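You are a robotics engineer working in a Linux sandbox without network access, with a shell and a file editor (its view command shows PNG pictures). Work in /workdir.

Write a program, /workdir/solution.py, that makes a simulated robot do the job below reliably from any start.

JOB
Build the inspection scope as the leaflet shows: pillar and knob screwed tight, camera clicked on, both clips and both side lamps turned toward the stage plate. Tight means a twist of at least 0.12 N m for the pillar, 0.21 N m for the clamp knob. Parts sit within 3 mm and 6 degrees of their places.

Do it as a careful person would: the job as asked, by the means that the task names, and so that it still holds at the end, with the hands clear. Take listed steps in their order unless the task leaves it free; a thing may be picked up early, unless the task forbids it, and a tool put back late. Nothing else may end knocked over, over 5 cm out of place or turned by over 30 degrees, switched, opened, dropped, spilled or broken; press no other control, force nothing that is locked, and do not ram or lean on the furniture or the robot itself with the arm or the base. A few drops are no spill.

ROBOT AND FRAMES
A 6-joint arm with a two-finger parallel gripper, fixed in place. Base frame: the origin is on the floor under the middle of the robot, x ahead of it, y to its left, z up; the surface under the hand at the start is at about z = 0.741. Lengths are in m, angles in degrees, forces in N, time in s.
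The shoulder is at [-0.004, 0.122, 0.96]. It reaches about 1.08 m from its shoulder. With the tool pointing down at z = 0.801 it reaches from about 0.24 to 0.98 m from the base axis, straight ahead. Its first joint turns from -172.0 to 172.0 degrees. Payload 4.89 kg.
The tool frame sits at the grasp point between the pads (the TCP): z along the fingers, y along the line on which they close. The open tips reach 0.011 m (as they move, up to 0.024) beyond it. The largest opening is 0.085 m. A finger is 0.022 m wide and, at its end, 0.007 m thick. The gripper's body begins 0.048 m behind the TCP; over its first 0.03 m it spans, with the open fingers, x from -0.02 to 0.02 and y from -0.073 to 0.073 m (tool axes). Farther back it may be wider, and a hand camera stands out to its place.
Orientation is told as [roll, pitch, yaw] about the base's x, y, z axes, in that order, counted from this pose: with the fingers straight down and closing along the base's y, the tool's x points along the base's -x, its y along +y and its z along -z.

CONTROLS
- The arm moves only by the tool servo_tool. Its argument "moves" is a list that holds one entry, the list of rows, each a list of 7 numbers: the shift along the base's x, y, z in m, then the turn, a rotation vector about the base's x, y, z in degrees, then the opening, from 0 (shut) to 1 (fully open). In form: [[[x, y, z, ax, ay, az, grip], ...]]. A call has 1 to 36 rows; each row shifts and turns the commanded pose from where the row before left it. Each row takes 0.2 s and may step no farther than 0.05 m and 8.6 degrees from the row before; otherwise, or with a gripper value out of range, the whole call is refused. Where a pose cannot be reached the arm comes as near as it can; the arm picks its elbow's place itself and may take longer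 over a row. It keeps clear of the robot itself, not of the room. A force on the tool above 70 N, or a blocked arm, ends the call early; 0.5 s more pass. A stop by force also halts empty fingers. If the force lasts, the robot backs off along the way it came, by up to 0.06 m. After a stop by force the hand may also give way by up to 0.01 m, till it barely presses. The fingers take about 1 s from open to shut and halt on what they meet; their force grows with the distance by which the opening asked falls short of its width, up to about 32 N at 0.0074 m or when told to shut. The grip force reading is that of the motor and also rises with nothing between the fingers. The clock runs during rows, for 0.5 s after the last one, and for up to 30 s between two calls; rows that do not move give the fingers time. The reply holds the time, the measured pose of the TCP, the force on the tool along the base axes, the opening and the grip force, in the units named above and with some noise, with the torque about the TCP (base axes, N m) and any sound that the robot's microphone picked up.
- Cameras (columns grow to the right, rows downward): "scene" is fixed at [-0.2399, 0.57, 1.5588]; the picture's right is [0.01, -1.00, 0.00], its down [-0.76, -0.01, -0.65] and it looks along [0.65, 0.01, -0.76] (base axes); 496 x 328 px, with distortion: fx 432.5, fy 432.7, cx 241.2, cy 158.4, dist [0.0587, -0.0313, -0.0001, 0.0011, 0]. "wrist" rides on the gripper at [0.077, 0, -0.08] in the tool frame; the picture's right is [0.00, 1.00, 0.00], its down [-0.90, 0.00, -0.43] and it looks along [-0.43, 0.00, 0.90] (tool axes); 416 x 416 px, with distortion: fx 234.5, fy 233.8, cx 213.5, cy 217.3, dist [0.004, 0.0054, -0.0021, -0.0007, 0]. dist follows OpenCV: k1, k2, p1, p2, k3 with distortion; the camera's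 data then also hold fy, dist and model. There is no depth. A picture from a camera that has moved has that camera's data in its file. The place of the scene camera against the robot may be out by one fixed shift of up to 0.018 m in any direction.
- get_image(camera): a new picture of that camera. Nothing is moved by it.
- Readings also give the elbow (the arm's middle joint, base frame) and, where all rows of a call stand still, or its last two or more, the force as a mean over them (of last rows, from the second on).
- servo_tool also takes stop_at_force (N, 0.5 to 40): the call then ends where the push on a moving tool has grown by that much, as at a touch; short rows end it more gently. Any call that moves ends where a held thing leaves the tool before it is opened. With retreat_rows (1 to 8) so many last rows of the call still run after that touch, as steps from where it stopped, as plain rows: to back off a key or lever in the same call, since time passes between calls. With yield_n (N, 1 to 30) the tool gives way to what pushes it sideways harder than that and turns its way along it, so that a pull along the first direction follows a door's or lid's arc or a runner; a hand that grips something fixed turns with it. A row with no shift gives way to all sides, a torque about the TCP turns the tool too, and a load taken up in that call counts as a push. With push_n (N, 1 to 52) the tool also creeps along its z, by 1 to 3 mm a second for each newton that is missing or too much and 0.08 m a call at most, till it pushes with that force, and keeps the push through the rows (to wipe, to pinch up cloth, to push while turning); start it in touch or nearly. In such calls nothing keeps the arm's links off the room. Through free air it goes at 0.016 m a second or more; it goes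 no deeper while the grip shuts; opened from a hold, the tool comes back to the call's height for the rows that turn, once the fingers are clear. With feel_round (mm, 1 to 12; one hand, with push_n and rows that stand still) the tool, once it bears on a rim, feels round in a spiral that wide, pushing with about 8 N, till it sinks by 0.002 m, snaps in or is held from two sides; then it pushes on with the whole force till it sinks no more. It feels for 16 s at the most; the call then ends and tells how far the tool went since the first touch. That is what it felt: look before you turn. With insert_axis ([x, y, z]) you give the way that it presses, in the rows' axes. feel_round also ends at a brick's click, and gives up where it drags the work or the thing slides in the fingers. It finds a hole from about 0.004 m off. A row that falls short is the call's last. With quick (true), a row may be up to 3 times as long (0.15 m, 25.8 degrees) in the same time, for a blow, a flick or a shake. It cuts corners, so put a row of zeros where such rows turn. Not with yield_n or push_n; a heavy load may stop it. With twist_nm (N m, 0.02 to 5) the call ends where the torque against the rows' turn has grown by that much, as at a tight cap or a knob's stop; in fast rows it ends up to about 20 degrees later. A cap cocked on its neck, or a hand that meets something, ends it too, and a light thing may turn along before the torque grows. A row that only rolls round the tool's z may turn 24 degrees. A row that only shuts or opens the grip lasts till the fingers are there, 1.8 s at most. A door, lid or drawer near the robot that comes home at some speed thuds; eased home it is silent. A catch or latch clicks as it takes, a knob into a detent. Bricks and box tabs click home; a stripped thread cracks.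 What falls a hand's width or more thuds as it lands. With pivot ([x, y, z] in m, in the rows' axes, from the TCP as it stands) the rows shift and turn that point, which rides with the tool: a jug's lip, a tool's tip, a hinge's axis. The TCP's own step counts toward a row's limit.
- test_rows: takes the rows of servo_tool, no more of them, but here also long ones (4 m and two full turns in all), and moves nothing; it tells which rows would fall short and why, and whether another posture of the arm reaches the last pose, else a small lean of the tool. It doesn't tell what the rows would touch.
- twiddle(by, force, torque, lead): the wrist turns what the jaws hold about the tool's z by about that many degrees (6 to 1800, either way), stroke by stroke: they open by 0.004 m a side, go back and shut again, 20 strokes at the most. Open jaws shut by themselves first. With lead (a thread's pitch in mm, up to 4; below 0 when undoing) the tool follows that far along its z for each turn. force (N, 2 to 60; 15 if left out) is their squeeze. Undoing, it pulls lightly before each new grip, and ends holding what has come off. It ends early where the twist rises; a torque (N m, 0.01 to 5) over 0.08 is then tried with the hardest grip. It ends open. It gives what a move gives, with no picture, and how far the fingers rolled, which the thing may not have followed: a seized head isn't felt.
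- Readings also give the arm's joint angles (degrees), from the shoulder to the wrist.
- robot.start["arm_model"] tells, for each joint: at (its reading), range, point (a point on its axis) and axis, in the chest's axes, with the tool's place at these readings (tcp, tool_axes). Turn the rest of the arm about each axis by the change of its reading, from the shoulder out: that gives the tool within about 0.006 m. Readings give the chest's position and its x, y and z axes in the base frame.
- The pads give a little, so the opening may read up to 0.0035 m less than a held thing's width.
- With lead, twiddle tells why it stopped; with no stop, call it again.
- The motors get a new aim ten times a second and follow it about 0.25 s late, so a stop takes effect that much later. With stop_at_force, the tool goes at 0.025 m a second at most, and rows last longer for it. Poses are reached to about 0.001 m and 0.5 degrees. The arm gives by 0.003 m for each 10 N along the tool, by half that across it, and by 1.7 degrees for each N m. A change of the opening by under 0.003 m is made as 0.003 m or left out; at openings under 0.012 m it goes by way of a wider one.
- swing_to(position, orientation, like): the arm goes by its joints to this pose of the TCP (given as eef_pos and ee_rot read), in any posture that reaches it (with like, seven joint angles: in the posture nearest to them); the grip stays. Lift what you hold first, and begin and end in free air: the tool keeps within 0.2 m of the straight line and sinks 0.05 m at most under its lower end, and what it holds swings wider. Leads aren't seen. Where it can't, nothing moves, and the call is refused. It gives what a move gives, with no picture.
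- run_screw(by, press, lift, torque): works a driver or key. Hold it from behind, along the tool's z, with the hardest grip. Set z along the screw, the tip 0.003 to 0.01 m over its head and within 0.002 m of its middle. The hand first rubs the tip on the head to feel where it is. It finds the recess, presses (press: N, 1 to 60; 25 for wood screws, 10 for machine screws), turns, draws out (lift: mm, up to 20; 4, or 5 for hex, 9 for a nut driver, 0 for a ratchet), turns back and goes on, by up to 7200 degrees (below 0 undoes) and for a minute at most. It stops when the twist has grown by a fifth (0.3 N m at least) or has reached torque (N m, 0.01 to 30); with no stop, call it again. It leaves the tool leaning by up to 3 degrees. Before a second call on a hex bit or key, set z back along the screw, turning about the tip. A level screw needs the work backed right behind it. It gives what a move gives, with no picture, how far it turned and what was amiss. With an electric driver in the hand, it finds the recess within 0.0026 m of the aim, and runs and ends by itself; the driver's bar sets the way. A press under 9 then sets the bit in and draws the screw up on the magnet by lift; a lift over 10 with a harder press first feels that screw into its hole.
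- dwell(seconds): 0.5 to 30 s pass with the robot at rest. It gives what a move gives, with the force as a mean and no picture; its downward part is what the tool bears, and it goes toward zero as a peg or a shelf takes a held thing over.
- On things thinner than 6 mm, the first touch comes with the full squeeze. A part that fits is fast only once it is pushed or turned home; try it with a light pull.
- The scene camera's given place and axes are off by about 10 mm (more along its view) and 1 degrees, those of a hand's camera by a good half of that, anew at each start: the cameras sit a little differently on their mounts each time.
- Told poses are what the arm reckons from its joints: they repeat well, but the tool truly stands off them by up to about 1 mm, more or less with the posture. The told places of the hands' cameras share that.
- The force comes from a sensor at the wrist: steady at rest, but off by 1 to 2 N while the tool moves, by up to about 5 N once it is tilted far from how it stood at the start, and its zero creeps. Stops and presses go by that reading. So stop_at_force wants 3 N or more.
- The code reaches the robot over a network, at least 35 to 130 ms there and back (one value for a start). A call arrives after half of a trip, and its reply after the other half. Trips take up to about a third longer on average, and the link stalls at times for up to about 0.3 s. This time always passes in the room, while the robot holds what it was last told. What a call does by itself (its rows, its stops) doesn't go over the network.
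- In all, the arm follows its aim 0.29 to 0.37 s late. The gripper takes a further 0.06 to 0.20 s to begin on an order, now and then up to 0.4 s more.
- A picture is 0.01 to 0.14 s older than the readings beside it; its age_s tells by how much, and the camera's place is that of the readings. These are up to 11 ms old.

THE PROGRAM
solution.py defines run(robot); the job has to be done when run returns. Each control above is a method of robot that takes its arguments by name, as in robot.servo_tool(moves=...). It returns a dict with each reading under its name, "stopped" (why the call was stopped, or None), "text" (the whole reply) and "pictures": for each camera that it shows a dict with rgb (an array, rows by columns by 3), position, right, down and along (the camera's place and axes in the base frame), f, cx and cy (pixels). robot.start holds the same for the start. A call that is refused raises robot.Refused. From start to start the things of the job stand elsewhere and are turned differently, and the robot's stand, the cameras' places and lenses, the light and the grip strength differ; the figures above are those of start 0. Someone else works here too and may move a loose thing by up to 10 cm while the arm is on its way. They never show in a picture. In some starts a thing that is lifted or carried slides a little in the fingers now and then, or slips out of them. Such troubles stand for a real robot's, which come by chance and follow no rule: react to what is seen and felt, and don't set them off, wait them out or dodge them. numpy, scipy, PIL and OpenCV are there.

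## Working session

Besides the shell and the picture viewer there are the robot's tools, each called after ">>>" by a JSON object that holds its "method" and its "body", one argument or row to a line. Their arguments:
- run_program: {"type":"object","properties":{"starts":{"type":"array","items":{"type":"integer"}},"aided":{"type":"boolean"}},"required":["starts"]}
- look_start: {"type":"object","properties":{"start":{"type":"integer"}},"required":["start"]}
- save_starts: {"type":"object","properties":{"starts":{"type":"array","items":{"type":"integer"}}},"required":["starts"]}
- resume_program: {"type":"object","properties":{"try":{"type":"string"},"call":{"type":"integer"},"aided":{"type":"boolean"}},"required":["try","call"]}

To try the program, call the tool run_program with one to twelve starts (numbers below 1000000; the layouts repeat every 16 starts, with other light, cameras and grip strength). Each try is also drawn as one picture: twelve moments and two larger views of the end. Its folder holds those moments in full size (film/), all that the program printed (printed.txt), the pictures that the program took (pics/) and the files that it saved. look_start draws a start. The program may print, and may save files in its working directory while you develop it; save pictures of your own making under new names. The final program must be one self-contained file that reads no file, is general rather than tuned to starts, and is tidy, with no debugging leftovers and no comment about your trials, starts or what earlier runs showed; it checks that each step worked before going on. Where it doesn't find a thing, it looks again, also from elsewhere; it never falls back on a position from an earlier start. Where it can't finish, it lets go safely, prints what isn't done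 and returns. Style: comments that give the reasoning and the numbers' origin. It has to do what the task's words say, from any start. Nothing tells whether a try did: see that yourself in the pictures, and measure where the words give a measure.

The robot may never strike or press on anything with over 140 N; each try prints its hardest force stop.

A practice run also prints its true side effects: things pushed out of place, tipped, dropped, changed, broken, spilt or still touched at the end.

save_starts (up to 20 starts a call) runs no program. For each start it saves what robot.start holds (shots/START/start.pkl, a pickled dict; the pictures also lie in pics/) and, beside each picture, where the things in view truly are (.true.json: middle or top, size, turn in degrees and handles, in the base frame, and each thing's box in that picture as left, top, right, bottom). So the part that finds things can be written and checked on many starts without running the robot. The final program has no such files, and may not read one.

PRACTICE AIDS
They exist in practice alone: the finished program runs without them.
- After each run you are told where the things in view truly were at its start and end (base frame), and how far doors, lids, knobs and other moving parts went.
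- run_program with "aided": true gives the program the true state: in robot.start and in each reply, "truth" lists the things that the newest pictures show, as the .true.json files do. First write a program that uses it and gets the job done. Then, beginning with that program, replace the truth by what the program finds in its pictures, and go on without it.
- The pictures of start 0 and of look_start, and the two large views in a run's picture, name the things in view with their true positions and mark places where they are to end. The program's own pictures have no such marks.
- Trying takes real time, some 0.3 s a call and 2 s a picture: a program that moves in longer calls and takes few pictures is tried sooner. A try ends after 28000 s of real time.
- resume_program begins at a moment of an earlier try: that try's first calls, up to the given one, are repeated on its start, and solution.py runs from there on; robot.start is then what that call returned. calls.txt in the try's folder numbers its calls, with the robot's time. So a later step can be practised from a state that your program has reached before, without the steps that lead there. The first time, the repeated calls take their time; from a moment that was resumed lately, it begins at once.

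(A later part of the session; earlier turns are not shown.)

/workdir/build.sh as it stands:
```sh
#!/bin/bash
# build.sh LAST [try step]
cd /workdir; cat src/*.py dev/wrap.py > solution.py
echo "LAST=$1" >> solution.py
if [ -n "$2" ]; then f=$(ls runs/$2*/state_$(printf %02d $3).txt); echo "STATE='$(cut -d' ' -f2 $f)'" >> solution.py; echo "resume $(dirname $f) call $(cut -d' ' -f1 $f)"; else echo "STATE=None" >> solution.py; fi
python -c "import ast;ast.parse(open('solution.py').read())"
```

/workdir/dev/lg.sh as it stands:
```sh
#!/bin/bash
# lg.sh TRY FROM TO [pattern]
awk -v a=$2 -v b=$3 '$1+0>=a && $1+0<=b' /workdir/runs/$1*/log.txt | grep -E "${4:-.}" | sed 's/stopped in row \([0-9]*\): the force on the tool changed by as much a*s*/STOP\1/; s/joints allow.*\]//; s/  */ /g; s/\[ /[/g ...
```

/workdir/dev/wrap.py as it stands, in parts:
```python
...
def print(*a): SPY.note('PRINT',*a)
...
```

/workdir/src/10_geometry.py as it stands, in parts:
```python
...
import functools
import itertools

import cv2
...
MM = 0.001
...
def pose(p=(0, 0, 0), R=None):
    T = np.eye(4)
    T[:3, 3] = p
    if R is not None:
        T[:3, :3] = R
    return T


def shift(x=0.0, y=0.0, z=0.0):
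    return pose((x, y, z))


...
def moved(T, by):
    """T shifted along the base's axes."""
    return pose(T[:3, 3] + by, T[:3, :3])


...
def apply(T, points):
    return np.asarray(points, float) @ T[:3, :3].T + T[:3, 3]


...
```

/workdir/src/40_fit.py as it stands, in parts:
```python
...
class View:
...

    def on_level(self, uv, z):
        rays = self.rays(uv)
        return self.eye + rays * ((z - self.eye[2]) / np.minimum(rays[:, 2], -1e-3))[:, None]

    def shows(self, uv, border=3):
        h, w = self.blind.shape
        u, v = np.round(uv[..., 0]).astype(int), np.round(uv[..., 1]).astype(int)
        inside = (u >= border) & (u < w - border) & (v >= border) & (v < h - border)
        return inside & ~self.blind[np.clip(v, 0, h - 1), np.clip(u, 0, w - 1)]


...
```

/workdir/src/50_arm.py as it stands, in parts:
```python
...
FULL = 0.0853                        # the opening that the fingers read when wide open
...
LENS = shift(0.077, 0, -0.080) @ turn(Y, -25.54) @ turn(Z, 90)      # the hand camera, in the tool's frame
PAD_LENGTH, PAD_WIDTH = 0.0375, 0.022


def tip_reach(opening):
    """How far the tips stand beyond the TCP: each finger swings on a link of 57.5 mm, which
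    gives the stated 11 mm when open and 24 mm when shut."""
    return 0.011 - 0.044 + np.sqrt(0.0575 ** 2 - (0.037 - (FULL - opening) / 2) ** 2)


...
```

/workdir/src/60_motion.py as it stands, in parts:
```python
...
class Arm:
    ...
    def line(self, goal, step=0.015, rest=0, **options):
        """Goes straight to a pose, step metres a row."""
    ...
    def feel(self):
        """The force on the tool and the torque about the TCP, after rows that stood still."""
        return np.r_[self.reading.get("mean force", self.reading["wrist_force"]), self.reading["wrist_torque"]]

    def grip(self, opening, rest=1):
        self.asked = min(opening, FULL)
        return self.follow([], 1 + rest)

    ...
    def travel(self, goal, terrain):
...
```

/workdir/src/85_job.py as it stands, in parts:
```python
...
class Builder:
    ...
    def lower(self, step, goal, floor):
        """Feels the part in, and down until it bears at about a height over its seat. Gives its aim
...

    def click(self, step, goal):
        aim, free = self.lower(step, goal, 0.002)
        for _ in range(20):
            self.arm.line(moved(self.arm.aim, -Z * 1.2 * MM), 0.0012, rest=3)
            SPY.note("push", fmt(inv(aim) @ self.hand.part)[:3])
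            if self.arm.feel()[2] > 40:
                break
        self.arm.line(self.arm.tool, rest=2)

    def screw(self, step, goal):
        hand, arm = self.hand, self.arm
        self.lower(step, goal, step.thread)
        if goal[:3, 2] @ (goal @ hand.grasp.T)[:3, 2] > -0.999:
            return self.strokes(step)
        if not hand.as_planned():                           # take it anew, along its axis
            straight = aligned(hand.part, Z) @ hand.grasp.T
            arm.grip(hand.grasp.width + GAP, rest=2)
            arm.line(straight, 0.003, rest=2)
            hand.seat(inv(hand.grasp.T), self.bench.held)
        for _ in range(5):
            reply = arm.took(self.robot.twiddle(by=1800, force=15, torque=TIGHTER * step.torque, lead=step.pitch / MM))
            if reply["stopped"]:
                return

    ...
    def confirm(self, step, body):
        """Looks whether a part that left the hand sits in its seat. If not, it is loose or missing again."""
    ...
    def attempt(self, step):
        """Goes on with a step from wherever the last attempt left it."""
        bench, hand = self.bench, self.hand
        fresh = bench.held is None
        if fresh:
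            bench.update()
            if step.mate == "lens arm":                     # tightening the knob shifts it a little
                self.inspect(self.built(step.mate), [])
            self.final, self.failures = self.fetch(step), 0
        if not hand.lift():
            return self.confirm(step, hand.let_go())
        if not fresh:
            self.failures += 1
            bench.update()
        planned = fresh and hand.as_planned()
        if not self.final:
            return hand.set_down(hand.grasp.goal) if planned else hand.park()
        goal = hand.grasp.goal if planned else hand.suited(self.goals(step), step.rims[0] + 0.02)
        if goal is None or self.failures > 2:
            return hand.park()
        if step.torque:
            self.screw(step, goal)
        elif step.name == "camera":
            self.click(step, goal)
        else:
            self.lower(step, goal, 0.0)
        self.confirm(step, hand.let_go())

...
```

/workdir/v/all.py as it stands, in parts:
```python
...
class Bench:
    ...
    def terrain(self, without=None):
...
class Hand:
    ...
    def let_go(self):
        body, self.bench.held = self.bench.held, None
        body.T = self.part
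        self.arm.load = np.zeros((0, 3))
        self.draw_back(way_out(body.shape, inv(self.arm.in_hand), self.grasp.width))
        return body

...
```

```bash
cd /workdir && dev/lg.sh 014 0 9999 "" 130 | grep -v "sight\|aims"
```

```text
637 ===== 15 camera t=1531
643 examine camera True 0.72 [-0.3 -0.03 0.04 -0. 0. 0.13] tilt 0 [114. -67. 28.]
645 front 0.35 yaw -166
645 plan camera 0.6 lean 4/5 True [2. -0. 26.4]
652 took camera w46.1 [-0.26 0. -0.25 0. 0.01 -0. ]
663 pass_rim/lower [728.7 10.8 1005.1] F [0.8 -1. -1.3] M [12 13 0] w46.1 
664 pass_rim/lower [728.9 10.8 1001. ] F [1.1 0.2 -1.7] M [-8 15 1] w46.1 
665 lower/click [728.7 11. 998.3] F [0.3 0.2 4.1] M [-4 17 2] w46.1 
665 home [0.16 -0.27 0.47] [-0.72 0.43 5.31]
666 click/attempt [728.7 11. 998.1] F [0.1 0.3 6.3] M [-6 18 3] w46.1 
666 push [0.07 -0.19 0.27]
667 click/attempt [728.7 11. 998. ] F [-0.3 0.4 8.4] M [-3 20 3] w46.1 
667 push [0.07 -0.19 0.17]
668 click/attempt [728.6 10.9 997.8] F [-1. 0.4 12. ] M [-2 20 4] w46.1 
668 push [0.17 -0.3 -0.03]
669 click/attempt [728.7 10.9 997.8] F [-1.1 0.5 14.2] M [1 21 4] w46.1 
669 push [0.17 -0.11 -0.03]
670 click/attempt [728.8 10.9 997.6] F [-1.5 0.5 16.2] M [3 22 4] w46.1 
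670 push [0.09 -0.01 -0.22]
671 click/attempt [728.7 10.9 997.4] F [-1.8 0.5 18.1] M [6 27 3] w46.1 
671 push [0.09 -0.11 -0.42]
672 click/attempt [728.4 10.7 996.5] F [-3.1 0.3 19.3] M [6 26 5] w46.1 heard: snap
672 push [0.45 -0.42 -1.33]
673 click/attempt [728.6 10.7 996.5] F [-4.4 -0.2 21.2] M [1 33 4] w46.1 
673 push [0.45 -0.3 -1.33]
674 click/attempt [728.4 10.6 996.4] F [-3.6 0.2 22.6] M [5 28 5] w46.1 
674 push [0.55 -0.33 -1.43]
675 click/attempt [728.7 10.5 996.4] F [-5.3 -0.1 25.1] M [7 29 4] w46.1 
675 push [0.57 -0.12 -1.43]
676 click/attempt [728.4 10.3 996.2] F [-4.9 0.6 28.2] M [7 28 7] w46.1 
676 push [0.77 -0.18 -1.62]
677 click/attempt [729. 10.3 995.5] F [-6.2 0.1 29.6] M [11 28 6] w46.1 
677 push [0.77 0.35 -2.33]
678 click/attempt [728.7 10.3 994.4] F [-6.2 -0.3 29.3] M [11 27 5] w46.1 
678 push [0.77 0.05 -3.43]
679 click/attempt [728.6 10.4 993.3] F [-6.2 -0.4 29.2] M [13 30 5] w46.1 
679 push [0.67 -0.05 -4.53]
680 click/attempt [728.7 10.5 992. ] F [-6. -0.1 29. ] M [9 30 7] w46.1 
680 push [0.57 0.05 -5.83]
681 click/attempt [728.6 10.4 990.5] F [-5.6 -0.2 29.4] M [7 34 5] w46.1 
681 push [0.67 -0.05 -7.33]
682 click/attempt [728.4 9.9 989.6] F [-5.4 0.8 29.4] M [5 19 6] w46.1 
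682 push [1.17 -0.18 -8.22]
683 click/attempt [728.3 10.8 988.6] F [-6.2 -0.4 29. ] M [-1 19 3] w46.1 
683 push [0.27 -0.27 -9.22]
684 click/attempt [728.2 10.6 987.2] F [-5.3 0.4 29.1] M [9 19 7] w46.1 
684 push [0.47 -0.29 -10.62]
685 click/attempt [728.5 10.3 985.9] F [-6.2 0.3 28.9] M [7 22 7] w46.1 
685 push [0.77 -0.16 -11.93]
697 confirm camera True 0.71 [-1.38 0.9 -0.41 0.47 -0.87 -0.63]
```

```bash
cd /workdir && python - <<'E'
def sub(f,a,b):
    s=open(f).read(); assert a in s,(f,a); open(f,'w').write(s.replace(a,b,1))
s=open('src/85_job.py').read()
a=s.index('    def click('); b=s.index('    def screw(')
s=s[:a]+'''    def press(self, free, most):
        """Pushes down ever harder, by some 2.5 N a call, until a snap is heard, the push has reached
        most or the pads slide. Tells whether it snapped."""
        arm, pushes = self.arm, [-np.inf] * 3
        while not arm.heard("snap") and pushes[-1] < most and not pushes[-3] + 1.5 > pushes[-1] > 8 and len(pushes) < 30:
            arm.line(moved(arm.aim, -Z * 1.2 * MM), rest=3)
            pushes.append((arm.feel() - free)[2])
        snapped = arm.heard("snap")
        arm.line(moved(arm.tool, -Z * 0.3 * MM), rest=2)
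        return snapped

    def click(self, step, goal):
        """Presses the camera on. Where the pads slide before it snaps, the shut fingers press on its top."""
        hand, arm = self.hand, self.arm
        _, free = self.lower(step, goal, 0.002)
        snapped = self.press(free, 32)
        camera = hand.let_go()
        if self.confirm(step, camera) and not snapped:
            top = pose(apply(camera.T, (0, 0, 0.046)), (camera.T @ hand.grasp.T)[:3, :3]) @ shift(z=-tip_reach(0))
            arm.grip(0)
            arm.travel(moved(top, Z * 0.015), self.bench.terrain())
            free = arm.feel()
            arm.line(moved(top, -Z * 0.003), 0.001, rest=2, stop_at_force=5)
            snapped = self.press(free, 40)
            arm.line(moved(top, Z * 0.03), 0.005)
            arm.grip(FULL)
            if not snapped:
                print("No click was heard from the camera, though it was pressed on with 40 N.")

'''+s[b:]
s=s.replace('''        if step.torque:
            self.screw(step, goal)
        elif step.name == "camera":
            self.click(step, goal)
''','''        if step.name == "camera":
            return self.click(step, goal)
        if step.torque:
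            self.screw(step, goal)
''')
open('src/85_job.py','w').write(s)
sub('src/60_motion.py','''    def grip(self''','''    def heard(self, sound):
        return any(line.startswith("heard") and sound in line for line in self.reading["text"].splitlines())

    def grip(self''')
sub('src/10_geometry.py','import itertools\n','')
sub('src/50_arm.py','PAD_LENGTH, PAD_WIDTH = 0.0375, 0.022\n','')
s=open('src/40_fit.py').read()
a=s.index('    def on_level('); b=s.index('    def shows(')
open('src/40_fit.py','w').write(s[:a]+s[b:])
E
grep -n "\.rays(\|on_level" src/*.py | head; ./build.sh 16
```

```text
(no output)
```

>>> {"method": "run_program", "body": {
  "starts": [0,3,4,13]
}}

```text
start 0: the program ran to its end; ended at 1894 s after 779 calls; force stops 0; side effects: none; picture: runs/015_start0/film.png
truly, at the start (base frame, m): scope base middle [0.487, 0.727, 0.76], turned -45.0 degrees; stage plate middle [0.318, 0.658, 0.746], turned 103.0 degrees; stage clip middle [0.341, 0.613, 0.747], turned -172.0 degrees; side lamp middle [0.411, 0.426, 0.749], turned 148.0 degrees; stage clip middle [0.508, 0.482, 0.755], turned -67.0 degrees; side lamp middle [0.532, 0.607, 0.75], turned 100.0 degrees; guide rod middle [0.71, 0.557, 0.813], turned -45.0 degrees; long sleeve middle [0.695, 0.501, 0.777], turned -159.0 degrees; short sleeve middle [0.401, 0.601, 0.757], turned 150.0 degrees; ring lamp middle [0.359, 0.861, 0.751], turned 132.0 degrees; lens arm middle [0.2, 0.905, 0.753], turned -94.0 degrees; top washer middle [0.607, 0.363, 0.757], turned -45.0 degrees; zoom lens middle [0.205, 0.747, 0.789], turned -32.0 degrees; camera adapter middle [0.819, 0.596, 0.762], turned 77.0 degrees; pillar middle [0.755, 0.512, 0.821], turned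 -45.0 degrees; clamp knob middle [0.378, 0.497, 0.755], turned -176.0 degrees
truly, at the end (base frame, m): scope base middle [0.487, 0.739, 0.76], turned -42.0 degrees; stage plate middle [0.473, 0.722, 0.76], turned -150.0 degrees; stage clip middle [0.446, 0.745, 0.767], turned -43.0 degrees; side lamp middle [0.411, 0.426, 0.749], turned 148.0 degrees; stage clip middle [0.498, 0.699, 0.767], turned 138.0 degrees; side lamp middle [0.532, 0.607, 0.75], turned 100.0 degrees; guide rod middle [0.548, 0.802, 0.822], turned -31.0 degrees; long sleeve middle [0.526, 0.782, 0.786], turned -131.0 degrees; short sleeve middle [0.525, 0.782, 0.849], turned -14.0 degrees; ring lamp middle [0.497, 0.755, 0.825], turned -48.0 degrees; lens arm middle [0.5, 0.761, 0.875], turned -51.0 degrees; top washer middle [0.526, 0.781, 0.889], turned 111.0 degrees; zoom lens middle [0.205, 0.747, 0.789], turned -32.0 degrees; camera adapter middle [0.819, 0.596, 0.762], turned 77.0 degrees; clamp knob middle [0.526, 0.782, 0.905], turned -48.0 degrees; leaflet middle [0.652, 0.964, 0.875], turned -41.0 degrees
FAILED at 10 knob ed / 360) for c in np.linspace(b, high, 2 + int((high - b) / 6))], 2)
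    ~~~~~~~~~~^^^^^^^^^^^^^^^^^^^^^^^^^^^^^^^^^^^^^^^^^^^^^^^^^^^^^^^^^^^^^^^^^^^^^^^^^^^^^^^^^^^^^^^^^^^^^^^^^^^^^^^^^^^^^^^
  File "solution.py", line 1074, in follow
    self.reading = self.robot.servo_tool(moves=[rows], **options)
                   ~~~~~~~~~~~~~~~~~~~~~^^^^^^^^^^^^^^^^^^^^^^^^^
  File "solution.py", line 2325, in call
    r=getattr(s.r,name)(**k);s.n+=1
           ~~~~~~~~~~~~^^
Refused: row 1 steps farther than a row can; nothing moved

start 3: the program ran to its end; ended at 1988 s after 857 calls; force stops 0; side effects: none; picture: runs/015_start3/film.png
truly, at the start (base frame, m): scope base middle [0.544, 0.559, 0.76], turned -45.0 degrees; stage plate middle [0.386, 0.823, 0.746], turned 17.0 degrees; stage clip middle [0.583, 0.205, 0.748], turned 49.0 degrees; side lamp middle [0.349, 0.571, 0.749], turned -122.0 degrees; stage clip middle [0.701, 0.653, 0.75], turned 78.0 degrees; side lamp middle [0.781, 0.294, 0.754], turned 85.0 degrees; guide rod middle [0.798, 0.391, 0.813], turned -52.0 degrees; long sleeve middle [0.74, 0.607, 0.772], turned 35.0 degrees; short sleeve middle [0.449, 0.359, 0.757], turned -50.0 degrees; ring lamp middle [0.474, 0.69, 0.751], turned -49.0 degrees; lens arm middle [0.271, 0.755, 0.753], turned -134.0 degrees; top washer middle [0.673, 0.211, 0.757], turned -52.0 degrees; zoom lens middle [0.267, 0.637, 0.789], turned -157.0 degrees; camera adapter middle [0.892, 0.391, 0.758], turned -55.0 degrees; pillar middle [0.838, 0.341, 0.821], turned -52.0 degrees; clamp knob middle [0.649, 0.354, 0.761], turned 35.0 degrees
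truly, at the end (base frame, m): scope base middle [0.544, 0.559, 0.76], turned -45.0 degrees; stage plate middle [0.529, 0.544, 0.76], turned -113.0 degrees; stage clip middle [0.504, 0.568, 0.767], turned -45.0 degrees; side lamp middle [0.517, 0.61, 0.792], turned -78.0 degrees; guide rod middle [0.607, 0.621, 0.822], turned 122.0 degrees; long sleeve middle [0.585, 0.6, 0.786], turned 49.0 degrees; short sleeve middle [0.586, 0.599, 0.849], turned 178.0 degrees; ring lamp middle [0.558, 0.572, 0.825], turned -46.0 degrees; lens arm middle [0.562, 0.576, 0.875], turned -46.0 degrees; top washer middle [0.586, 0.6, 0.889], turned 88.0 degrees; zoom lens middle [0.528, 0.544, 0.884], turned -173.0 degrees; camera adapter middle [0.528, 0.543, 0.933], turned 67.0 degrees; clamp knob middle [0.585, 0.6, 0.905], turned -76.0 degrees; video camera middle [0.528, 0.543, 0.972], turned -45.0 degrees; leaflet middle [0.831, 0.747, 0.875], turned -42.0 degrees

start 4: the program ran to its end; ended at 1625 s after 836 calls; force stops 0; side effects: none; picture: runs/015_start4/film.png
truly, at the start (base frame, m): scope base middle [0.466, 0.631, 0.76], turned -41.0 degrees; stage plate middle [0.3, 0.673, 0.746], turned -19.0 degrees; stage clip middle [0.565, 0.559, 0.752], turned -111.0 degrees; side lamp middle [0.527, 0.3, 0.753], turned -54.0 degrees; stage clip middle [0.325, 0.647, 0.748], turned -116.0 degrees; side lamp middle [0.869, 0.519, 0.749], turned -149.0 degrees; guide rod middle [0.71, 0.486, 0.813], turned -45.0 degrees; long sleeve middle [0.739, 0.563, 0.772], turned 135.0 degrees; short sleeve middle [0.563, 0.76, 0.757], turned 113.0 degrees; ring lamp middle [0.411, 0.828, 0.751], turned -44.0 degrees; lens arm middle [0.303, 0.879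, 0.753], turned -75.0 degrees; top washer middle [0.607, 0.293, 0.757], turned -45.0 degrees; zoom lens middle [0.353, 0.502, 0.789], turned -69.0 degrees; camera adapter middle [0.7, 0.601, 0.762], turned 168.0 degrees; pillar middle [0.755, 0.441, 0.821], turned -45.0 degrees; clamp knob middle [0.394, 0.451, 0.755], turned -45.0 degrees
truly, at the end (base frame, m): scope base middle [0.466, 0.631, 0.76], turned -41.0 degrees; stage plate middle [0.451, 0.614, 0.76], turned -94.0 degrees; stage clip middle [0.426, 0.638, 0.767], turned -40.0 degrees; guide rod middle [0.524, 0.697, 0.822], turned -67.0 degrees; long sleeve middle [0.505, 0.674, 0.786], turned -114.0 degrees; short sleeve middle [0.505, 0.675, 0.85], turned 53.0 degrees; ring lamp middle [0.479, 0.646, 0.824], turned -42.0 degrees; lens arm middle [0.483, 0.649, 0.874], turned -40.0 degrees; zoom lens middle [0.353, 0.502, 0.789], turned -69.0 degrees; camera adapter middle [0.7, 0.601, 0.762], turned 168.0 degrees; pillar middle [0.505, 0.675, 0.83], turned -121.0 degrees; clamp knob middle [0.394, 0.451, 0.755], turned -45.0 degrees; video camera middle [0.636, 0.486, 0.77], turned 132.0 degrees; end stop middle [0.198, 1.033, 0.757], turned -45.0 degrees; clamp bar middle [0.11, 1.022, 0.747], turned -45.0 degrees; end stop middle [0.121, 1.111, 0.757], turned -45.0 degrees
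FAILED at 9 washer line 2297, in do
    self.attempt(step)
    ~~~~~~~~~~~~^^^^^^
  File "solution.py", line 2269, in attempt
    bench.update()
    ~~~~~~~~~~~~^^
  File "solution.py", line 1486, in update
    self.recover(min(self.missing, key=lambda entry: KIT.index(entry[0]))[0])
    ~~~~~~~~~~~~^^^^^^^^^^^^^^^^^^^^^^^^^^^^^^^^^^^^^^^^^^^^^^^^^^^^^^^^^^^^^
  File "solution.py", line 2349, in inner
    pre=getattr(fn,'pre',lambda *a,**k:None)(*a,**k);r=old(*a,**k);fn(r,pre,*a,**k);return r
                                                       ~~~^^^^^^^^
  File "solution.py", line 1479, in recover
    raise Hopeless(f"the {name} is nowhere to be seen")
<run_path>.Hopeless: the washer is nowhere to be seen

start 13: the program ran to its end; ended at 1115 s after 537 calls; force stops 0; side effects: vm washer on the floor; picture: runs/015_start13/film.png
truly, at the start (base frame, m): scope base middle [0.476, 0.613, 0.76], turned -47.0 degrees; stage plate middle [0.311, 0.96, 0.746], turned -89.0 degrees; stage clip middle [0.407, 0.456, 0.75], turned -91.0 degrees; side lamp middle [0.53, 0.79, 0.749], turned 82.0 degrees; stage clip middle [0.47, 0.349, 0.75], turned 119.0 degrees; side lamp middle [0.718, 0.597, 0.749], turned -159.0 degrees; guide rod middle [0.71, 0.486, 0.813], turned -45.0 degrees; long sleeve middle [0.725, 0.406, 0.777], turned 133.0 degrees; short sleeve middle [0.76, 0.356, 0.757], turned 29.0 degrees; ring lamp middle [0.325, 0.748, 0.751], turned -18.0 degrees; lens arm middle [0.137, 0.798, 0.753], turned 127.0 degrees; top washer middle [0.607, 0.293, 0.757], turned -45.0 degrees; zoom lens middle [0.328, 0.523, 0.789], turned 20.0 degrees; camera adapter middle [0.829, 0.461, 0.758], turned 120.0 degrees; pillar middle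 [0.755, 0.441, 0.821], turned -45.0 degrees; clamp knob middle [0.588, 0.447, 0.76], turned -169.0 degrees
truly, at the end (base frame, m): scope base middle [0.476, 0.613, 0.76], turned -47.0 degrees; stage plate middle [0.46, 0.598, 0.76], turned -123.0 degrees; stage clip middle [0.436, 0.623, 0.767], turned -47.0 degrees; side lamp middle [0.53, 0.79, 0.749], turned 82.0 degrees; long sleeve middle [0.519, 0.653, 0.786], turned -144.0 degrees; ring lamp middle [0.49, 0.627, 0.824], turned -47.0 degrees; lens arm middle [0.494, 0.63, 0.874], turned -46.0 degrees; top washer middle [0.461, -0.055, 0.003], turned -143.0 degrees; zoom lens middle [0.328, 0.523, 0.789], turned 20.0 degrees; camera adapter middle [0.829, 0.461, 0.758], turned 120.0 degrees; pillar middle [0.518, 0.653, 0.83], turned 90.0 degrees; end stop middle [0.198, 1.033, 0.757], turned -45.0 degrees; clamp bar middle [0.11, 1.022, 0.747], turned -45.0 degrees; end stop middle [0.121, 1.111, 0.757], turned -45.0 degrees; clamp bar middle [0.071, 0.983, 0.747], turned -45.0 degrees; leaflet middle [0.721, 0.812, 0.875], turned -45.0 degrees
FAILED at 9 washer line 2297, in do
    self.attempt(step)
    ~~~~~~~~~~~~^^^^^^
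  File "solution.py", line 2269, in attempt
    bench.update()
    ~~~~~~~~~~~~^^
  File "solution.py", line 1486, in update
    self.recover(min(self.missing, key=lambda entry: KIT.index(entry[0]))[0])
    ~~~~~~~~~~~~^^^^^^^^^^^^^^^^^^^^^^^^^^^^^^^^^^^^^^^^^^^^^^^^^^^^^^^^^^^^^
  File "solution.py", line 2349, in inner
    pre=getattr(fn,'pre',lambda *a,**k:None)(*a,**k);r=old(*a,**k);fn(r,pre,*a,**k);return r
                                                       ~~~^^^^^^^^
  File "solution.py", line 1479, in recover
    raise Hopeless(f"the {name} is nowhere to be seen")
<run_path>.Hopeless: the washer is nowhere to be seen
```

```bash
cd /workdir; for k in 4 13; do n=$(grep "===== 9" runs/015_start$k/log.txt | cut -d' ' -f1); dev/lg.sh "015_start$k/../015_start$k" $n $((n+60)) "" 150 | head -32; done
```

```text
741 confirm lens arm True 0.60 [0.17 0.44 0.97 2.85 -0.47 0.9 ]
741 ===== 9 washer t=1454
747 examine washer True 0.55 [-1.38 -1.65 3.17 -4.95 7.04 3.03] tilt 0 [321. -233. 15.]
747 plan washer 2.3 lean 0/0 True [0. 0. 3.]
754 took washer w29.0 [0.3 0. -0.33 0. -0.23 -0. ]
756 sight washer 0.55 [0.3 0.01 0.29 0.01 -0.33 0.15]
757 travel/carry [533.7 620.9 946.1] F [1. 0.9 1.3] M [-12 13 0] w0.0 stopped in row 20: the held thing left the tool; the command heard: thud
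757 PRINT washer: stopped in row 20: the held thing left the tool; the commanded pose is now the measured one
760 confirm washer False 0.55 [58.67 -21.33 33.75 0.08 0.2 -51.15]
772 examine washer False 0.14 [4.4 0.57 0.42 -6.01 -9.32 0.49] tilt 10 [58. 7. 5.]
356 confirm lens arm True 0.72 [0.21 0.39 1.15 3.27 -0.05 0.34]
356 ===== 9 washer t=806
362 examine washer True 0.54 [-0.13 -0.5 0.91 0. -0.01 -7.79] tilt 0 [319. -234. 16.]
362 plan washer 2.5 lean 0/0 True [0. 0. 3.5]
369 grip/take [607.3 292.9 783.5] F [-0.6 -0.4 4.8] M [-10 1 0] w0.0 
371 PRINT washer: the grasp missed
375 examine washer True 0.55 [2.5 -5.94 -0.24 -0. 0.01 -5.07] tilt 0 [322. -240. 15.]
381 examine washer True 0.56 [-0.01 0.13 -0.16 -0. -0. -3.89] tilt 0 [322. -240. 15.]
381 plan washer 2.5 lean 0/0 True [0. 0. 3.5]
388 grip/take [605. 287.1 783.6] F [0.3 -0.5 4.1] M [2 4 1] w0.0 stopped in row 3: the held thing left the tool; the commande
390 PRINT washer: the grasp missed
394 examine washer True 0.58 [-8.32 -7.31 -2.06 17.45 -11.39 61.25] tilt 20 [312. -247. 13.]
400 examine washer True 0.61 [0.08 0.02 0.45 0.27 -1.41 3.88] tilt 21 [312. -247. 13.]
400 plan washer 3.6 lean 16/4 True [-3.73 -1.45 4. ]
407 grip/take [582.7 283.5 779.9] F [-1.8 0.2 5.9] M [-21 -2 -3] w0.0 
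409 PRINT washer: the grasp missed
413 examine washer False 0.30 [-1.38 -19.95 -4.92 -5.52 6.9 -10.5 ] tilt 13 [328. -257. 6.]
```

```bash
cd /workdir && dev/lg.sh 015_start0 0 9999 "range|stroke [0-9]|twist [-0-9]|=====|confirm" 100 | awk '/===== 1 /{exit} {print}' | cut -d' ' -f2- | head -60
```

```text
===== 0 pillar t=113
range -70 75
stroke 70 [-6.48 -7.98 3.31 0.13 -0.21 0.01]
stroke 215 [-0.3 -5.23 -0.35 0.18 -0.02 0.01]
stroke 360 [-0.98 -9.82 0.51 0.11 -0.04 0.01]
stroke 505 [-0.91 -9.42 -0.04 0.03 0.05 0.01]
stroke 650 [-2.45 -12.27 3.24 0.07 0.01 0. ]
stroke 795 [-1.25 -9.81 0.61 -0.11 -0.23 0.01]
stroke 940 [2.19 -10.07 0.83 -0.17 -0.07 0.01]
stroke 1085 [2.84 -7.86 0.68 -0.17 0.01 0.02]
stroke 1231 [-0.39 -13.33 0.23 0.15 -0.07 0.01]
stroke 1376 [1.2 -12.27 1.51 0.04 0.03 0.02]
stroke 1420 [-2.76 -2.38 1.33 0. 0.08 -0.07]
twist -1.5 [-3.5 -3.13 1.11 0.02 -0.01 0.09]
twist -3.3 [-3.51 -2.62 0.09 -0.08 -0.01 0.11]
twist -5.5 [-3.55 -3.07 0.66 -0.03 0.04 0.12]
twist -7.3 [-3.08 -2.66 0.42 -0.07 0.13 0.14]
twist -9.4 [-3.6 -2.74 0.1 -0.04 0.04 0.15]
twist -11.3 [-3.44 -2.99 0.68 -0.05 0.07 0.17]
twist -13.2 [-3.23 -2.98 0.27 -0.03 0.07 0.18]
twist -15.4 [-3.01 -3.32 0.59 0.04 0.07 0.21]
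twist -17.4 [-4.64 -3.58 0.75 0.09 0.02 0.23]
twist -19.3 [-5.01 -3.45 1.05 0.1 0.17 0.22]
twist -21.0 [-6.55 -3.82 0.65 0. 0.04 0.21]
twist -23.2 [-7.16 -3.56 0.37 -0.01 0.06 0.21]
twist -25.4 [-6.53 -3.3 0.55 0.01 0.22 0.31]
twist -26.9 [-6.42 -3.91 0.57 0.03 0.2 0.35]
twist -29.2 [-6.69 -4.36 0.17 0.01 0.14 0.25]
twist -31.5 [-6.82 -4.24 1.01 0.08 0.13 0.21]
twist -33.1 [-5.8 -1.94 0.76 0.12 0.27 0.23]
twist -35.3 [-6.09 -3.88 0.67 0.06 0.18 0.2 ]
twist -37.4 [-6.32 -4.45 0.49 0.09 0.14 0.16]
twist -39.6 [-6.04 -2.64 0.44 0.11 0.13 0.09]
twist -41.5 [-6.94 -4.02 0.51 0.06 0.12 0.09]
twist -43.3 [-6.2 -3.53 0.71 0.01 0.26 0.14]
twist -45.4 [-6.16 -1.84 0.51 0.19 0.27 0.18]
twist -46.9 [-5.99 -0.88 0.32 0.06 0.17 0.29]
twist -49.1 [-6.57 -1.14 0.81 -0.01 0.14 0.32]
confirm pillar True 0.49 [-0.02 -0.05 1.25 0.07 0.15 68.32]
```

```bash
cd /workdir && dev/lg.sh 015_start0 0 9999 "range|stroke [0-9]|twist [-0-9]|=====" 100 | awk '/===== 10 /{p=1} p' | cut -d' ' -f2- | awk '/^twist/{printf "%s:%s ",$2,$NF;next} /^stroke/{printf "%s:%s ",$2,$NF;next} {print}'; echo; grep -h heard runs/015*/log.txt | sed 's/.*heard/heard/' | sort | uniq -c; for k in 0 3 4 13; do echo "-- $k"; dev/lg.sh "015_start$k/../015_start$k" 0 9999 "PRINT|recovered|confirm|plan|examine.*False" 100 | grep -v "^[0-9]* confirm [a-z ]* True 0.[5-9]" | grep -v "plan.* [0-2]\.[0-9] lean.*True" | head -24; done
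```

```text
===== 10 knob t=1388
range -65 75
65:0.02] 205:0.02] 345:0.02] 484:0.02] 624:0.05] 764:0.02] 903:0.04] 1043:0.03] 1182:0.02] 1322:0.02] 1461:0.06] 1600:0.03] 1740:0.06] 1879:0.04] 2019:0.04] 2085:-0.03] -1.8:0.08] -3.8:0.06] -5.9:0.06] -7.9:0.08] -9.8:0.08] -11.9:0.07] -13.9:0.06] -15.8:0.06] -17.7:0.07] -19.6:0.07] -21.6:0.09] -23.8:0.08] -25.6:0.09] -27.7:] -29.6:0.09] -31.5:0.09] -33.5:] -35.8:] -37.6:] -39.7:0.11] -41.5:] -43.7:0.11] -45.4:0.11] -47.6:0.11] -49.3:0.11] 
      1 heard: snap
      3 heard: thud
-- 0
40 recovered base
58 plan pillar 4.7 lean 4/5 True [0. 0. 106.28]
175 confirm pillar True 0.49 [-0.02 -0.05 1.25 0.07 0.15 68.32]
245 plan long sleeve 3.5 lean 40/40 True [3.46 2. 45.2 ]
311 plan clip 8.8 lean 49/45 True [-0.11 5. 10. ]
450 confirm clip False 0.10 [-2.28 -2.05 -3.36 -12.41 1.84 -175.48]
462 recovered clip
468 plan clip 7.3 lean 46/45 True [-0.3 -4.99 10. ]
504 plan ring lamp 3.5 lean 0/0 True [0. -30. 1.52]
608 plan washer 3.9 lean 9/9 True [2.07 -7.73 5. ]
641 plan knob 4.8 lean 9/9 True [1.93 -0.52 8.5 ]
-- 3
70 confirm pillar True 0.42 [0.31 -0.04 1.38 0.1 -0.1 -137.77]
142 plan long sleeve 3.4 lean 39/40 True [-4.24 4.24 40.4 ]
286 PRINT short sleeve: things have moved
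290 examine short sleeve False 0.01 [-1.1 1.36 4.15 3.54 1.41 7.44] tilt 4 [61. -297. 19.]
302 recovered short sleeve
384 PRINT washer: the grasp missed
388 examine washer False 0.24 [6.63 -9.13 -4.46 8.28 -1.94 43.45] tilt 8 [331. -254. 11.]
430 recovered washer
436 plan washer 3.0 lean 16/4 True [-0. 0. 3.]
505 plan lamp 0.2 lean 0/0 False [0. -2. 25.]
526 plan lamp 0.6 lean 1/3 False [0.17 -1.99 25. ]
548 plan lamp 6.2 lean 44/44 True [-0.02 2. 25. ]
660 plan lamp 0.0 lean 0/0 False [0.03 -2. 25. ]
681 plan lamp 7.0 lean 45/45 True [-0.03 2. 18. ]
764 plan adapter 1.2 lean 10/10 False [5.91 -1.03 27. ]
786 plan adapter 4.2 lean 45/44 True [3.98 -0.37 28. ]
-- 4
69 confirm pillar True 0.42 [0.38 -0.3 1.03 0.03 -0.33 -90.06]
136 examine clip False 0.32 [0.8 6.43 -1.83 21.38 -3.67 -6.54] tilt 85 [-130. -183. 6.]
148 recovered clip
158 plan long sleeve 3.5 lean 39/39 True [3.46 2. 45.2 ]
222 confirm clip True 0.46 [-0.11 0.25 0.64 -0.15 -0.4 0.25]
228 plan clip 7.3 lean 46/40 True [-0.03 -5. 11. ]
420 PRINT clip: it doesn't go in
544 PRINT clip: it doesn't go in
757 PRINT washer: stopped in row 20: the held thing left the tool; the commanded pose is now the mea
760 confirm washer False 0.55 [58.67 -21.33 33.75 0.08 0.2 -51.15]
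772 examine washer False 0.14 [4.4 0.57 0.42 -6.01 -9.32 0.49] tilt 10 [58. 7. 5.]
-- 13
104 plan plate 4.1 lean 25/24 False [0. 8. 7.]
156 plan long sleeve 3.5 lean 39/40 True [3.86 -1.04 45.2 ]
371 PRINT washer: the grasp missed
390 PRINT washer: the grasp missed
400 plan washer 3.6 lean 16/4 True [-3.73 -1.45 4. ]
409 PRINT washer: the grasp missed
413 examine washer False 0.30 [-1.38 -19.95 -4.92 -5.52 6.9 -10.5 ] tilt 13 [328. -257. 6.]
425 recovered washer
440 PRINT washer: the grasp missed
450 plan washer 3.3 lean 6/4 True [-2.33 -3.25 4. ]
460 PRINT washer: stopped in row 7: the held thing left the tool; the commanded pose is now the meas
463 confirm washer False 0.47 [317.97 -219.63 47.65 11.61 -3.24 36.48]
505 examine washer False 0.06 [0.66 6.49 -3.23 12.88 3.95 1.37] tilt 12 [68. -188. 14.]
```

```bash
cd /workdir && L=dev/lg.sh; $L "015_start4/../015_start4" 222 275 "" 135 | head -34; echo ...; $L "015_start4/../015_start4" 545 640 "sight|aims|home|confirm|plan|took" 135 | head -24; echo; $L 015_start0 305 452 "examine|sight|aims|home|confirm|plan|took|STOP|stopped" 135 | tail -18; ls runs/015_start4/o_02[2-5]* runs/015_start0/o_03[0-4]*
```

```text
222 confirm clip True 0.46 [-0.11 0.25 0.64 -0.15 -0.4 0.25]
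222 ===== 5 clip t=586
228 examine clip True 0.37 [0.08 -3.3 -0.24 2.85 0.45 9.15] tilt 86 [-132. -182. 6.]
228 plan clip 7.3 lean 46/40 True [-0.03 -5. 11. ]
235 took clip w10.9 [0.15 0. -0.2 0. -0.13 -0. ]
237 sight clip 0.42 [2.96 -0.32 -1.01 -0.04 1.79 0.82]
239 sight clip 0.53 [0.05 0.14 0.18 -0.14 -0.87 3.14]
239 aims base [-0.57 -0.39 0.62] aim [0. 0. 0.] part [-0.28 1.32 21.63 0.88 0.05] lag [0.07 0.21 0.13 -0.09 -0.05 0.07]
242 sight clip 0.53 [-0.03 0.06 -0.05 -0.05 -0.68 0.67]
242 aims base [0.1 -0.09 0.05] aim [0. 0. 0.] part [-0.01 -0.28 11.52 0.81 -0.19] lag [0.17 -0.05 -0.25 0.01 -0.09 -0.14]
245 sight clip 0.61 [-0.01 0.03 -0.07 -0.04 -0.45 0.78]
245 aims base [-0.1 0.16 -0.19] aim [0. 0. 0.] part [-0.28 0.36 11.11 0.61 0.01] lag [0. 0.19 0.21 0.02 -0.06 0.1 ]
246 pass_rim/lower [396.9 630.6 797.2] F [1.6 0.5 1. ] M [-12 22 6] w10.9 
247 pass_rim/lower [396.8 630.6 794.7] F [1.5 1. 4.1] M [-7 15 6] w10.9 
248 pass_rim/lower [397.2 630.8 796.5] F [0.9 1. 0.1] M [-12 11 2] w10.9 
249 pass_rim/lower [397.2 630.8 796.6] F [0.9 0.7 0. ] M [-8 10 4] w10.9 
250 pass_rim/lower [397.6 630.5 794.6] F [0.7 0.2 3.7] M [1 5 4] w10.9 
251 pass_rim/lower [397.3 630.7 796.4] F [0.8 0.2 0.5] M [-4 10 2] w10.9 
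252 pass_rim/lower [397. 630.9 796.6] F [0.8 -0.1 0.2] M [3 10 6] w10.9 
253 pass_rim/lower [397.4 630.8 794.6] F [0.4 0.6 3.6] M [-2 0 0] w10.9 
254 pass_rim/lower [397.3 630.8 796.5] F [0.9 0.8 -0.5] M [-3 6 2] w10.9 
255 pass_rim/lower [396.4 631.2 796.6] F [1.5 0.7 -0.3] M [-3 13 5] w10.9 
256 pass_rim/lower [396.2 631.4 794.6] F [1.3 0.8 3.2] M [-2 9 4] w10.9 
257 lower/attempt [396.1 631.5 794.5] F [1. 0.4 5.5] M [-3 13 5] w10.9 
258 lower/attempt [396. 631.5 794.4] F [1.5 1.1 1.5] M [-5 13 4] w10.9 STOP7
259 pass_rim/lower [397.1 630.1 795.4] F [1. 0.1 -0.2] M [3 13 5] w10.9 
260 pass_rim/lower [397.1 630.1 794.9] F [1.1 -0.1 5.5] M [-2 14 6] w10.9 
261 pass_rim/lower [397. 630.3 795.5] F [1.4 1. 0.4] M [-11 17 2] w10.9 
262 pass_rim/lower [397. 630.4 795.8] F [1.3 0.8 0.4] M [-9 17 3] w10.9 
263 pass_rim/lower [397.1 630.4 794.8] F [1.3 -0.1 6.4] M [-4 20 8] w10.9 
264 pass_rim/lower [397.3 630.3 795.4] F [1.8 0.8 0.9] M [-12 25 6] w10.9 
265 pass_rim/lower [397.3 630.3 795.6] F [1.7 0.8 0.7] M [-11 23 4] w10.9 
266 pass_rim/lower [397.2 630.5 794.7] F [1.4 0.1 6.2] M [-5 18 8] w10.9 
267 pass_rim/lower [397.3 630.6 795.6] F [1.7 0.4 0.2] M [-6 20 7] w10.9 
...
546 sight clip 0.54 [0.05 0.05 0.01 -0.01 0.54 0.55]
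548 sight clip 0.55 [0.02 -0.04 0.13 0.01 0.55 -0.29]
548 aims base [-0.06 -0.05 -0.05] aim [0. 0. 0.] part [0.99 0.1 18.65 -0.58 -0.26] lag [1.15 -0.43 1.55 -0.01 0. -0.22]
551 sight clip 0.57 [0.06 0.02 -0.09 0.01 0.3 0.47]
551 aims base [-0.09 -0.22 0.02] aim [0. 0. 0.] part [0.13 -0.15 9.23 -0.5 -0.04] lag [0.76 -0.05 0.61 0.03 0.08 -0.02]
554 sight clip 0.59 [0.01 -0.01 0.05 0.03 0.13 -0.38]
554 aims base [0.48 1.15 -0.34] aim [0. 0. 0.] part [-0.05 -1.79 10.71 -0.08 0.23] lag [0.32 -0.16 0.3 -0.05 0.04 0.1 ]
620 home [0.21 0.62 -0.82] [0.84 1.74 1.57]
625 confirm clip True 0.60 [0.53 0.7 -0.28 -0.03 -1.78 4.21]
632 took clip w10.9 [-0.18 0. 0.09 0. -0.17 0. ]
638 confirm clip True 0.53 [0.26 -0.08 0.54 0.19 0.1 0.93]

305 confirm clip True 0.71 [-0.2 -0.44 0.21 -0.48 -0.06 0.43]
311 examine clip True 0.45 [-0.37 2.61 -0.06 6.26 -0.09 1.61] tilt 95 [-46. -245. 5.]
311 plan clip 8.8 lean 49/45 True [-0.11 5. 10. ]
318 took clip w10.8 [0.33 0. -0.49 0. 0.06 -0. ]
320 sight clip 0.51 [9.88 0.09 -2.63 -0.04 9.31 0.19]
322 sight clip 0.50 [-1.04 -0.2 -0. -0.2 0.63 0.3 ]
322 aims base [0.21 -0.19 0.43] aim [0. 0. 0.] part [0.09 1.08 21.54 0.68 0.29] lag [0.21 0.1 0.01 0.08 0.04 -0.02]
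325 sight clip 0.50 [-0.01 -0.08 0.38 -0.08 -4.58 0.18]
325 aims base [0.2 0.46 0.03] aim [0. 0. 0.] part [-0.29 -0.76 11.45 -4.25 -0.06] lag [-0.05 -0.18 0.06 -0. 0.19 0.04]
328 sight clip 0.51 [-0.05 -0.04 -0.04 -0.11 -0.51 1.1 ]
328 aims base [0.09 0.2 -0.18] aim [0. 0. 0.] part [0.2 0.1 11.42 -0.71 -0.04] lag [0.05 0.01 0.07 -0.16 -0.13 -0.03]
439 lower/attempt [413.7 722.8 781.6] F [-0.6 -0.3 0.7] M [10 0 5] w10.8 STOP10
439 home [0.37 0.22 -2.01] [-0.58 0.19 0.63]
450 confirm clip False 0.10 [-2.28 -2.05 -3.36 -12.41 1.84 -175.48]
runs/015_start0/o_0311.png
runs/015_start0/o_0320.png
runs/015_start0/o_0322.png
runs/015_start0/o_0325.png
runs/015_start0/o_0328.png
runs/015_start4/o_0228.png
runs/015_start4/o_0237.png
runs/015_start4/o_0239.png
runs/015_start4/o_0242.png
runs/015_start4/o_0245.png
```

```bash
cd /workdir && python - <<'E'
import cv2,numpy as np
f=['015_start0/o_0311','015_start0/o_0320','015_start0/o_0328','015_start4/o_0228','015_start4/o_0245']
ims=[cv2.resize(cv2.imread(f'runs/{n}.png')[60:260,60:260],None,fx=1.5,fy=1.5,interpolation=cv2.INTER_CUBIC) for n in f]
cv2.imwrite('v/a.png',np.hstack(ims))
E
ls runs/015_start0/pics | wc -l; sed -n '311p;328p' runs/015_start0/calls.txt | cut -c1-200
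```

```text
316
311 789.1 s get_image
328 824.1 s get_image
```

View /workdir/v/a.png

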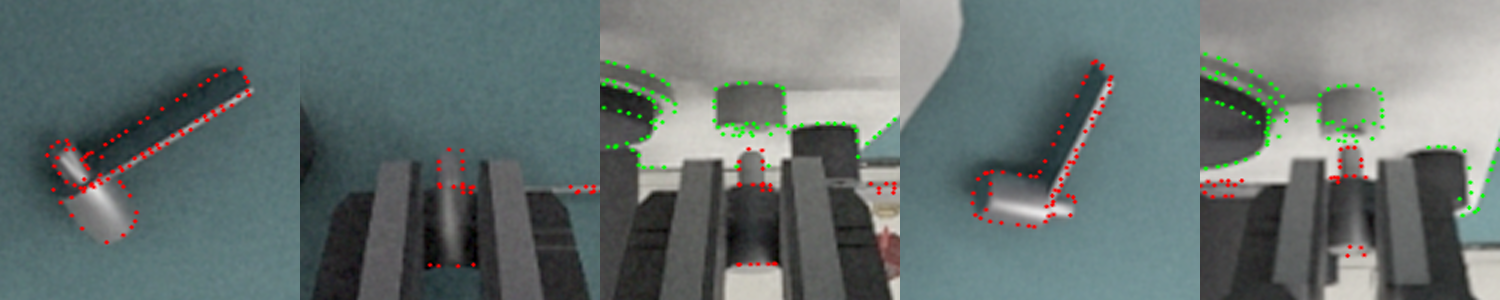

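```bash
cd /workdir && ls runs/015_start4/film | tail -4; python - <<'E'
import cv2,numpy as np,glob
f=['015_start13/o_0362','015_start4/o_0747','015_start13/o_0375','015_start13/o_0394']
ims=[cv2.resize(cv2.imread(f'runs/{n}.png')[70:250,70:250],(300,300),interpolation=cv2.INTER_CUBIC) for n in f]
a=np.hstack(ims)
fs=sorted(glob.glob('runs/015_start4/film/*'))
b=[cv2.imread(x) for x in fs if 'scene' in x or 'wrist' not in x][-1]
b=cv2.resize(b,(600,int(600*b.shape[0]/b.shape[1])))
c=cv2.imread(sorted(glob.glob('runs/015_start0/film/*'))[-1]);c=cv2.resize(c,(600,b.shape[0]))
cv2.imwrite('v/a.png',np.vstack([a,np.hstack([b,c])]))
E
```

```text
08_916s.png
09_1129s.png
10_1471s.png
11_1625s.png
```

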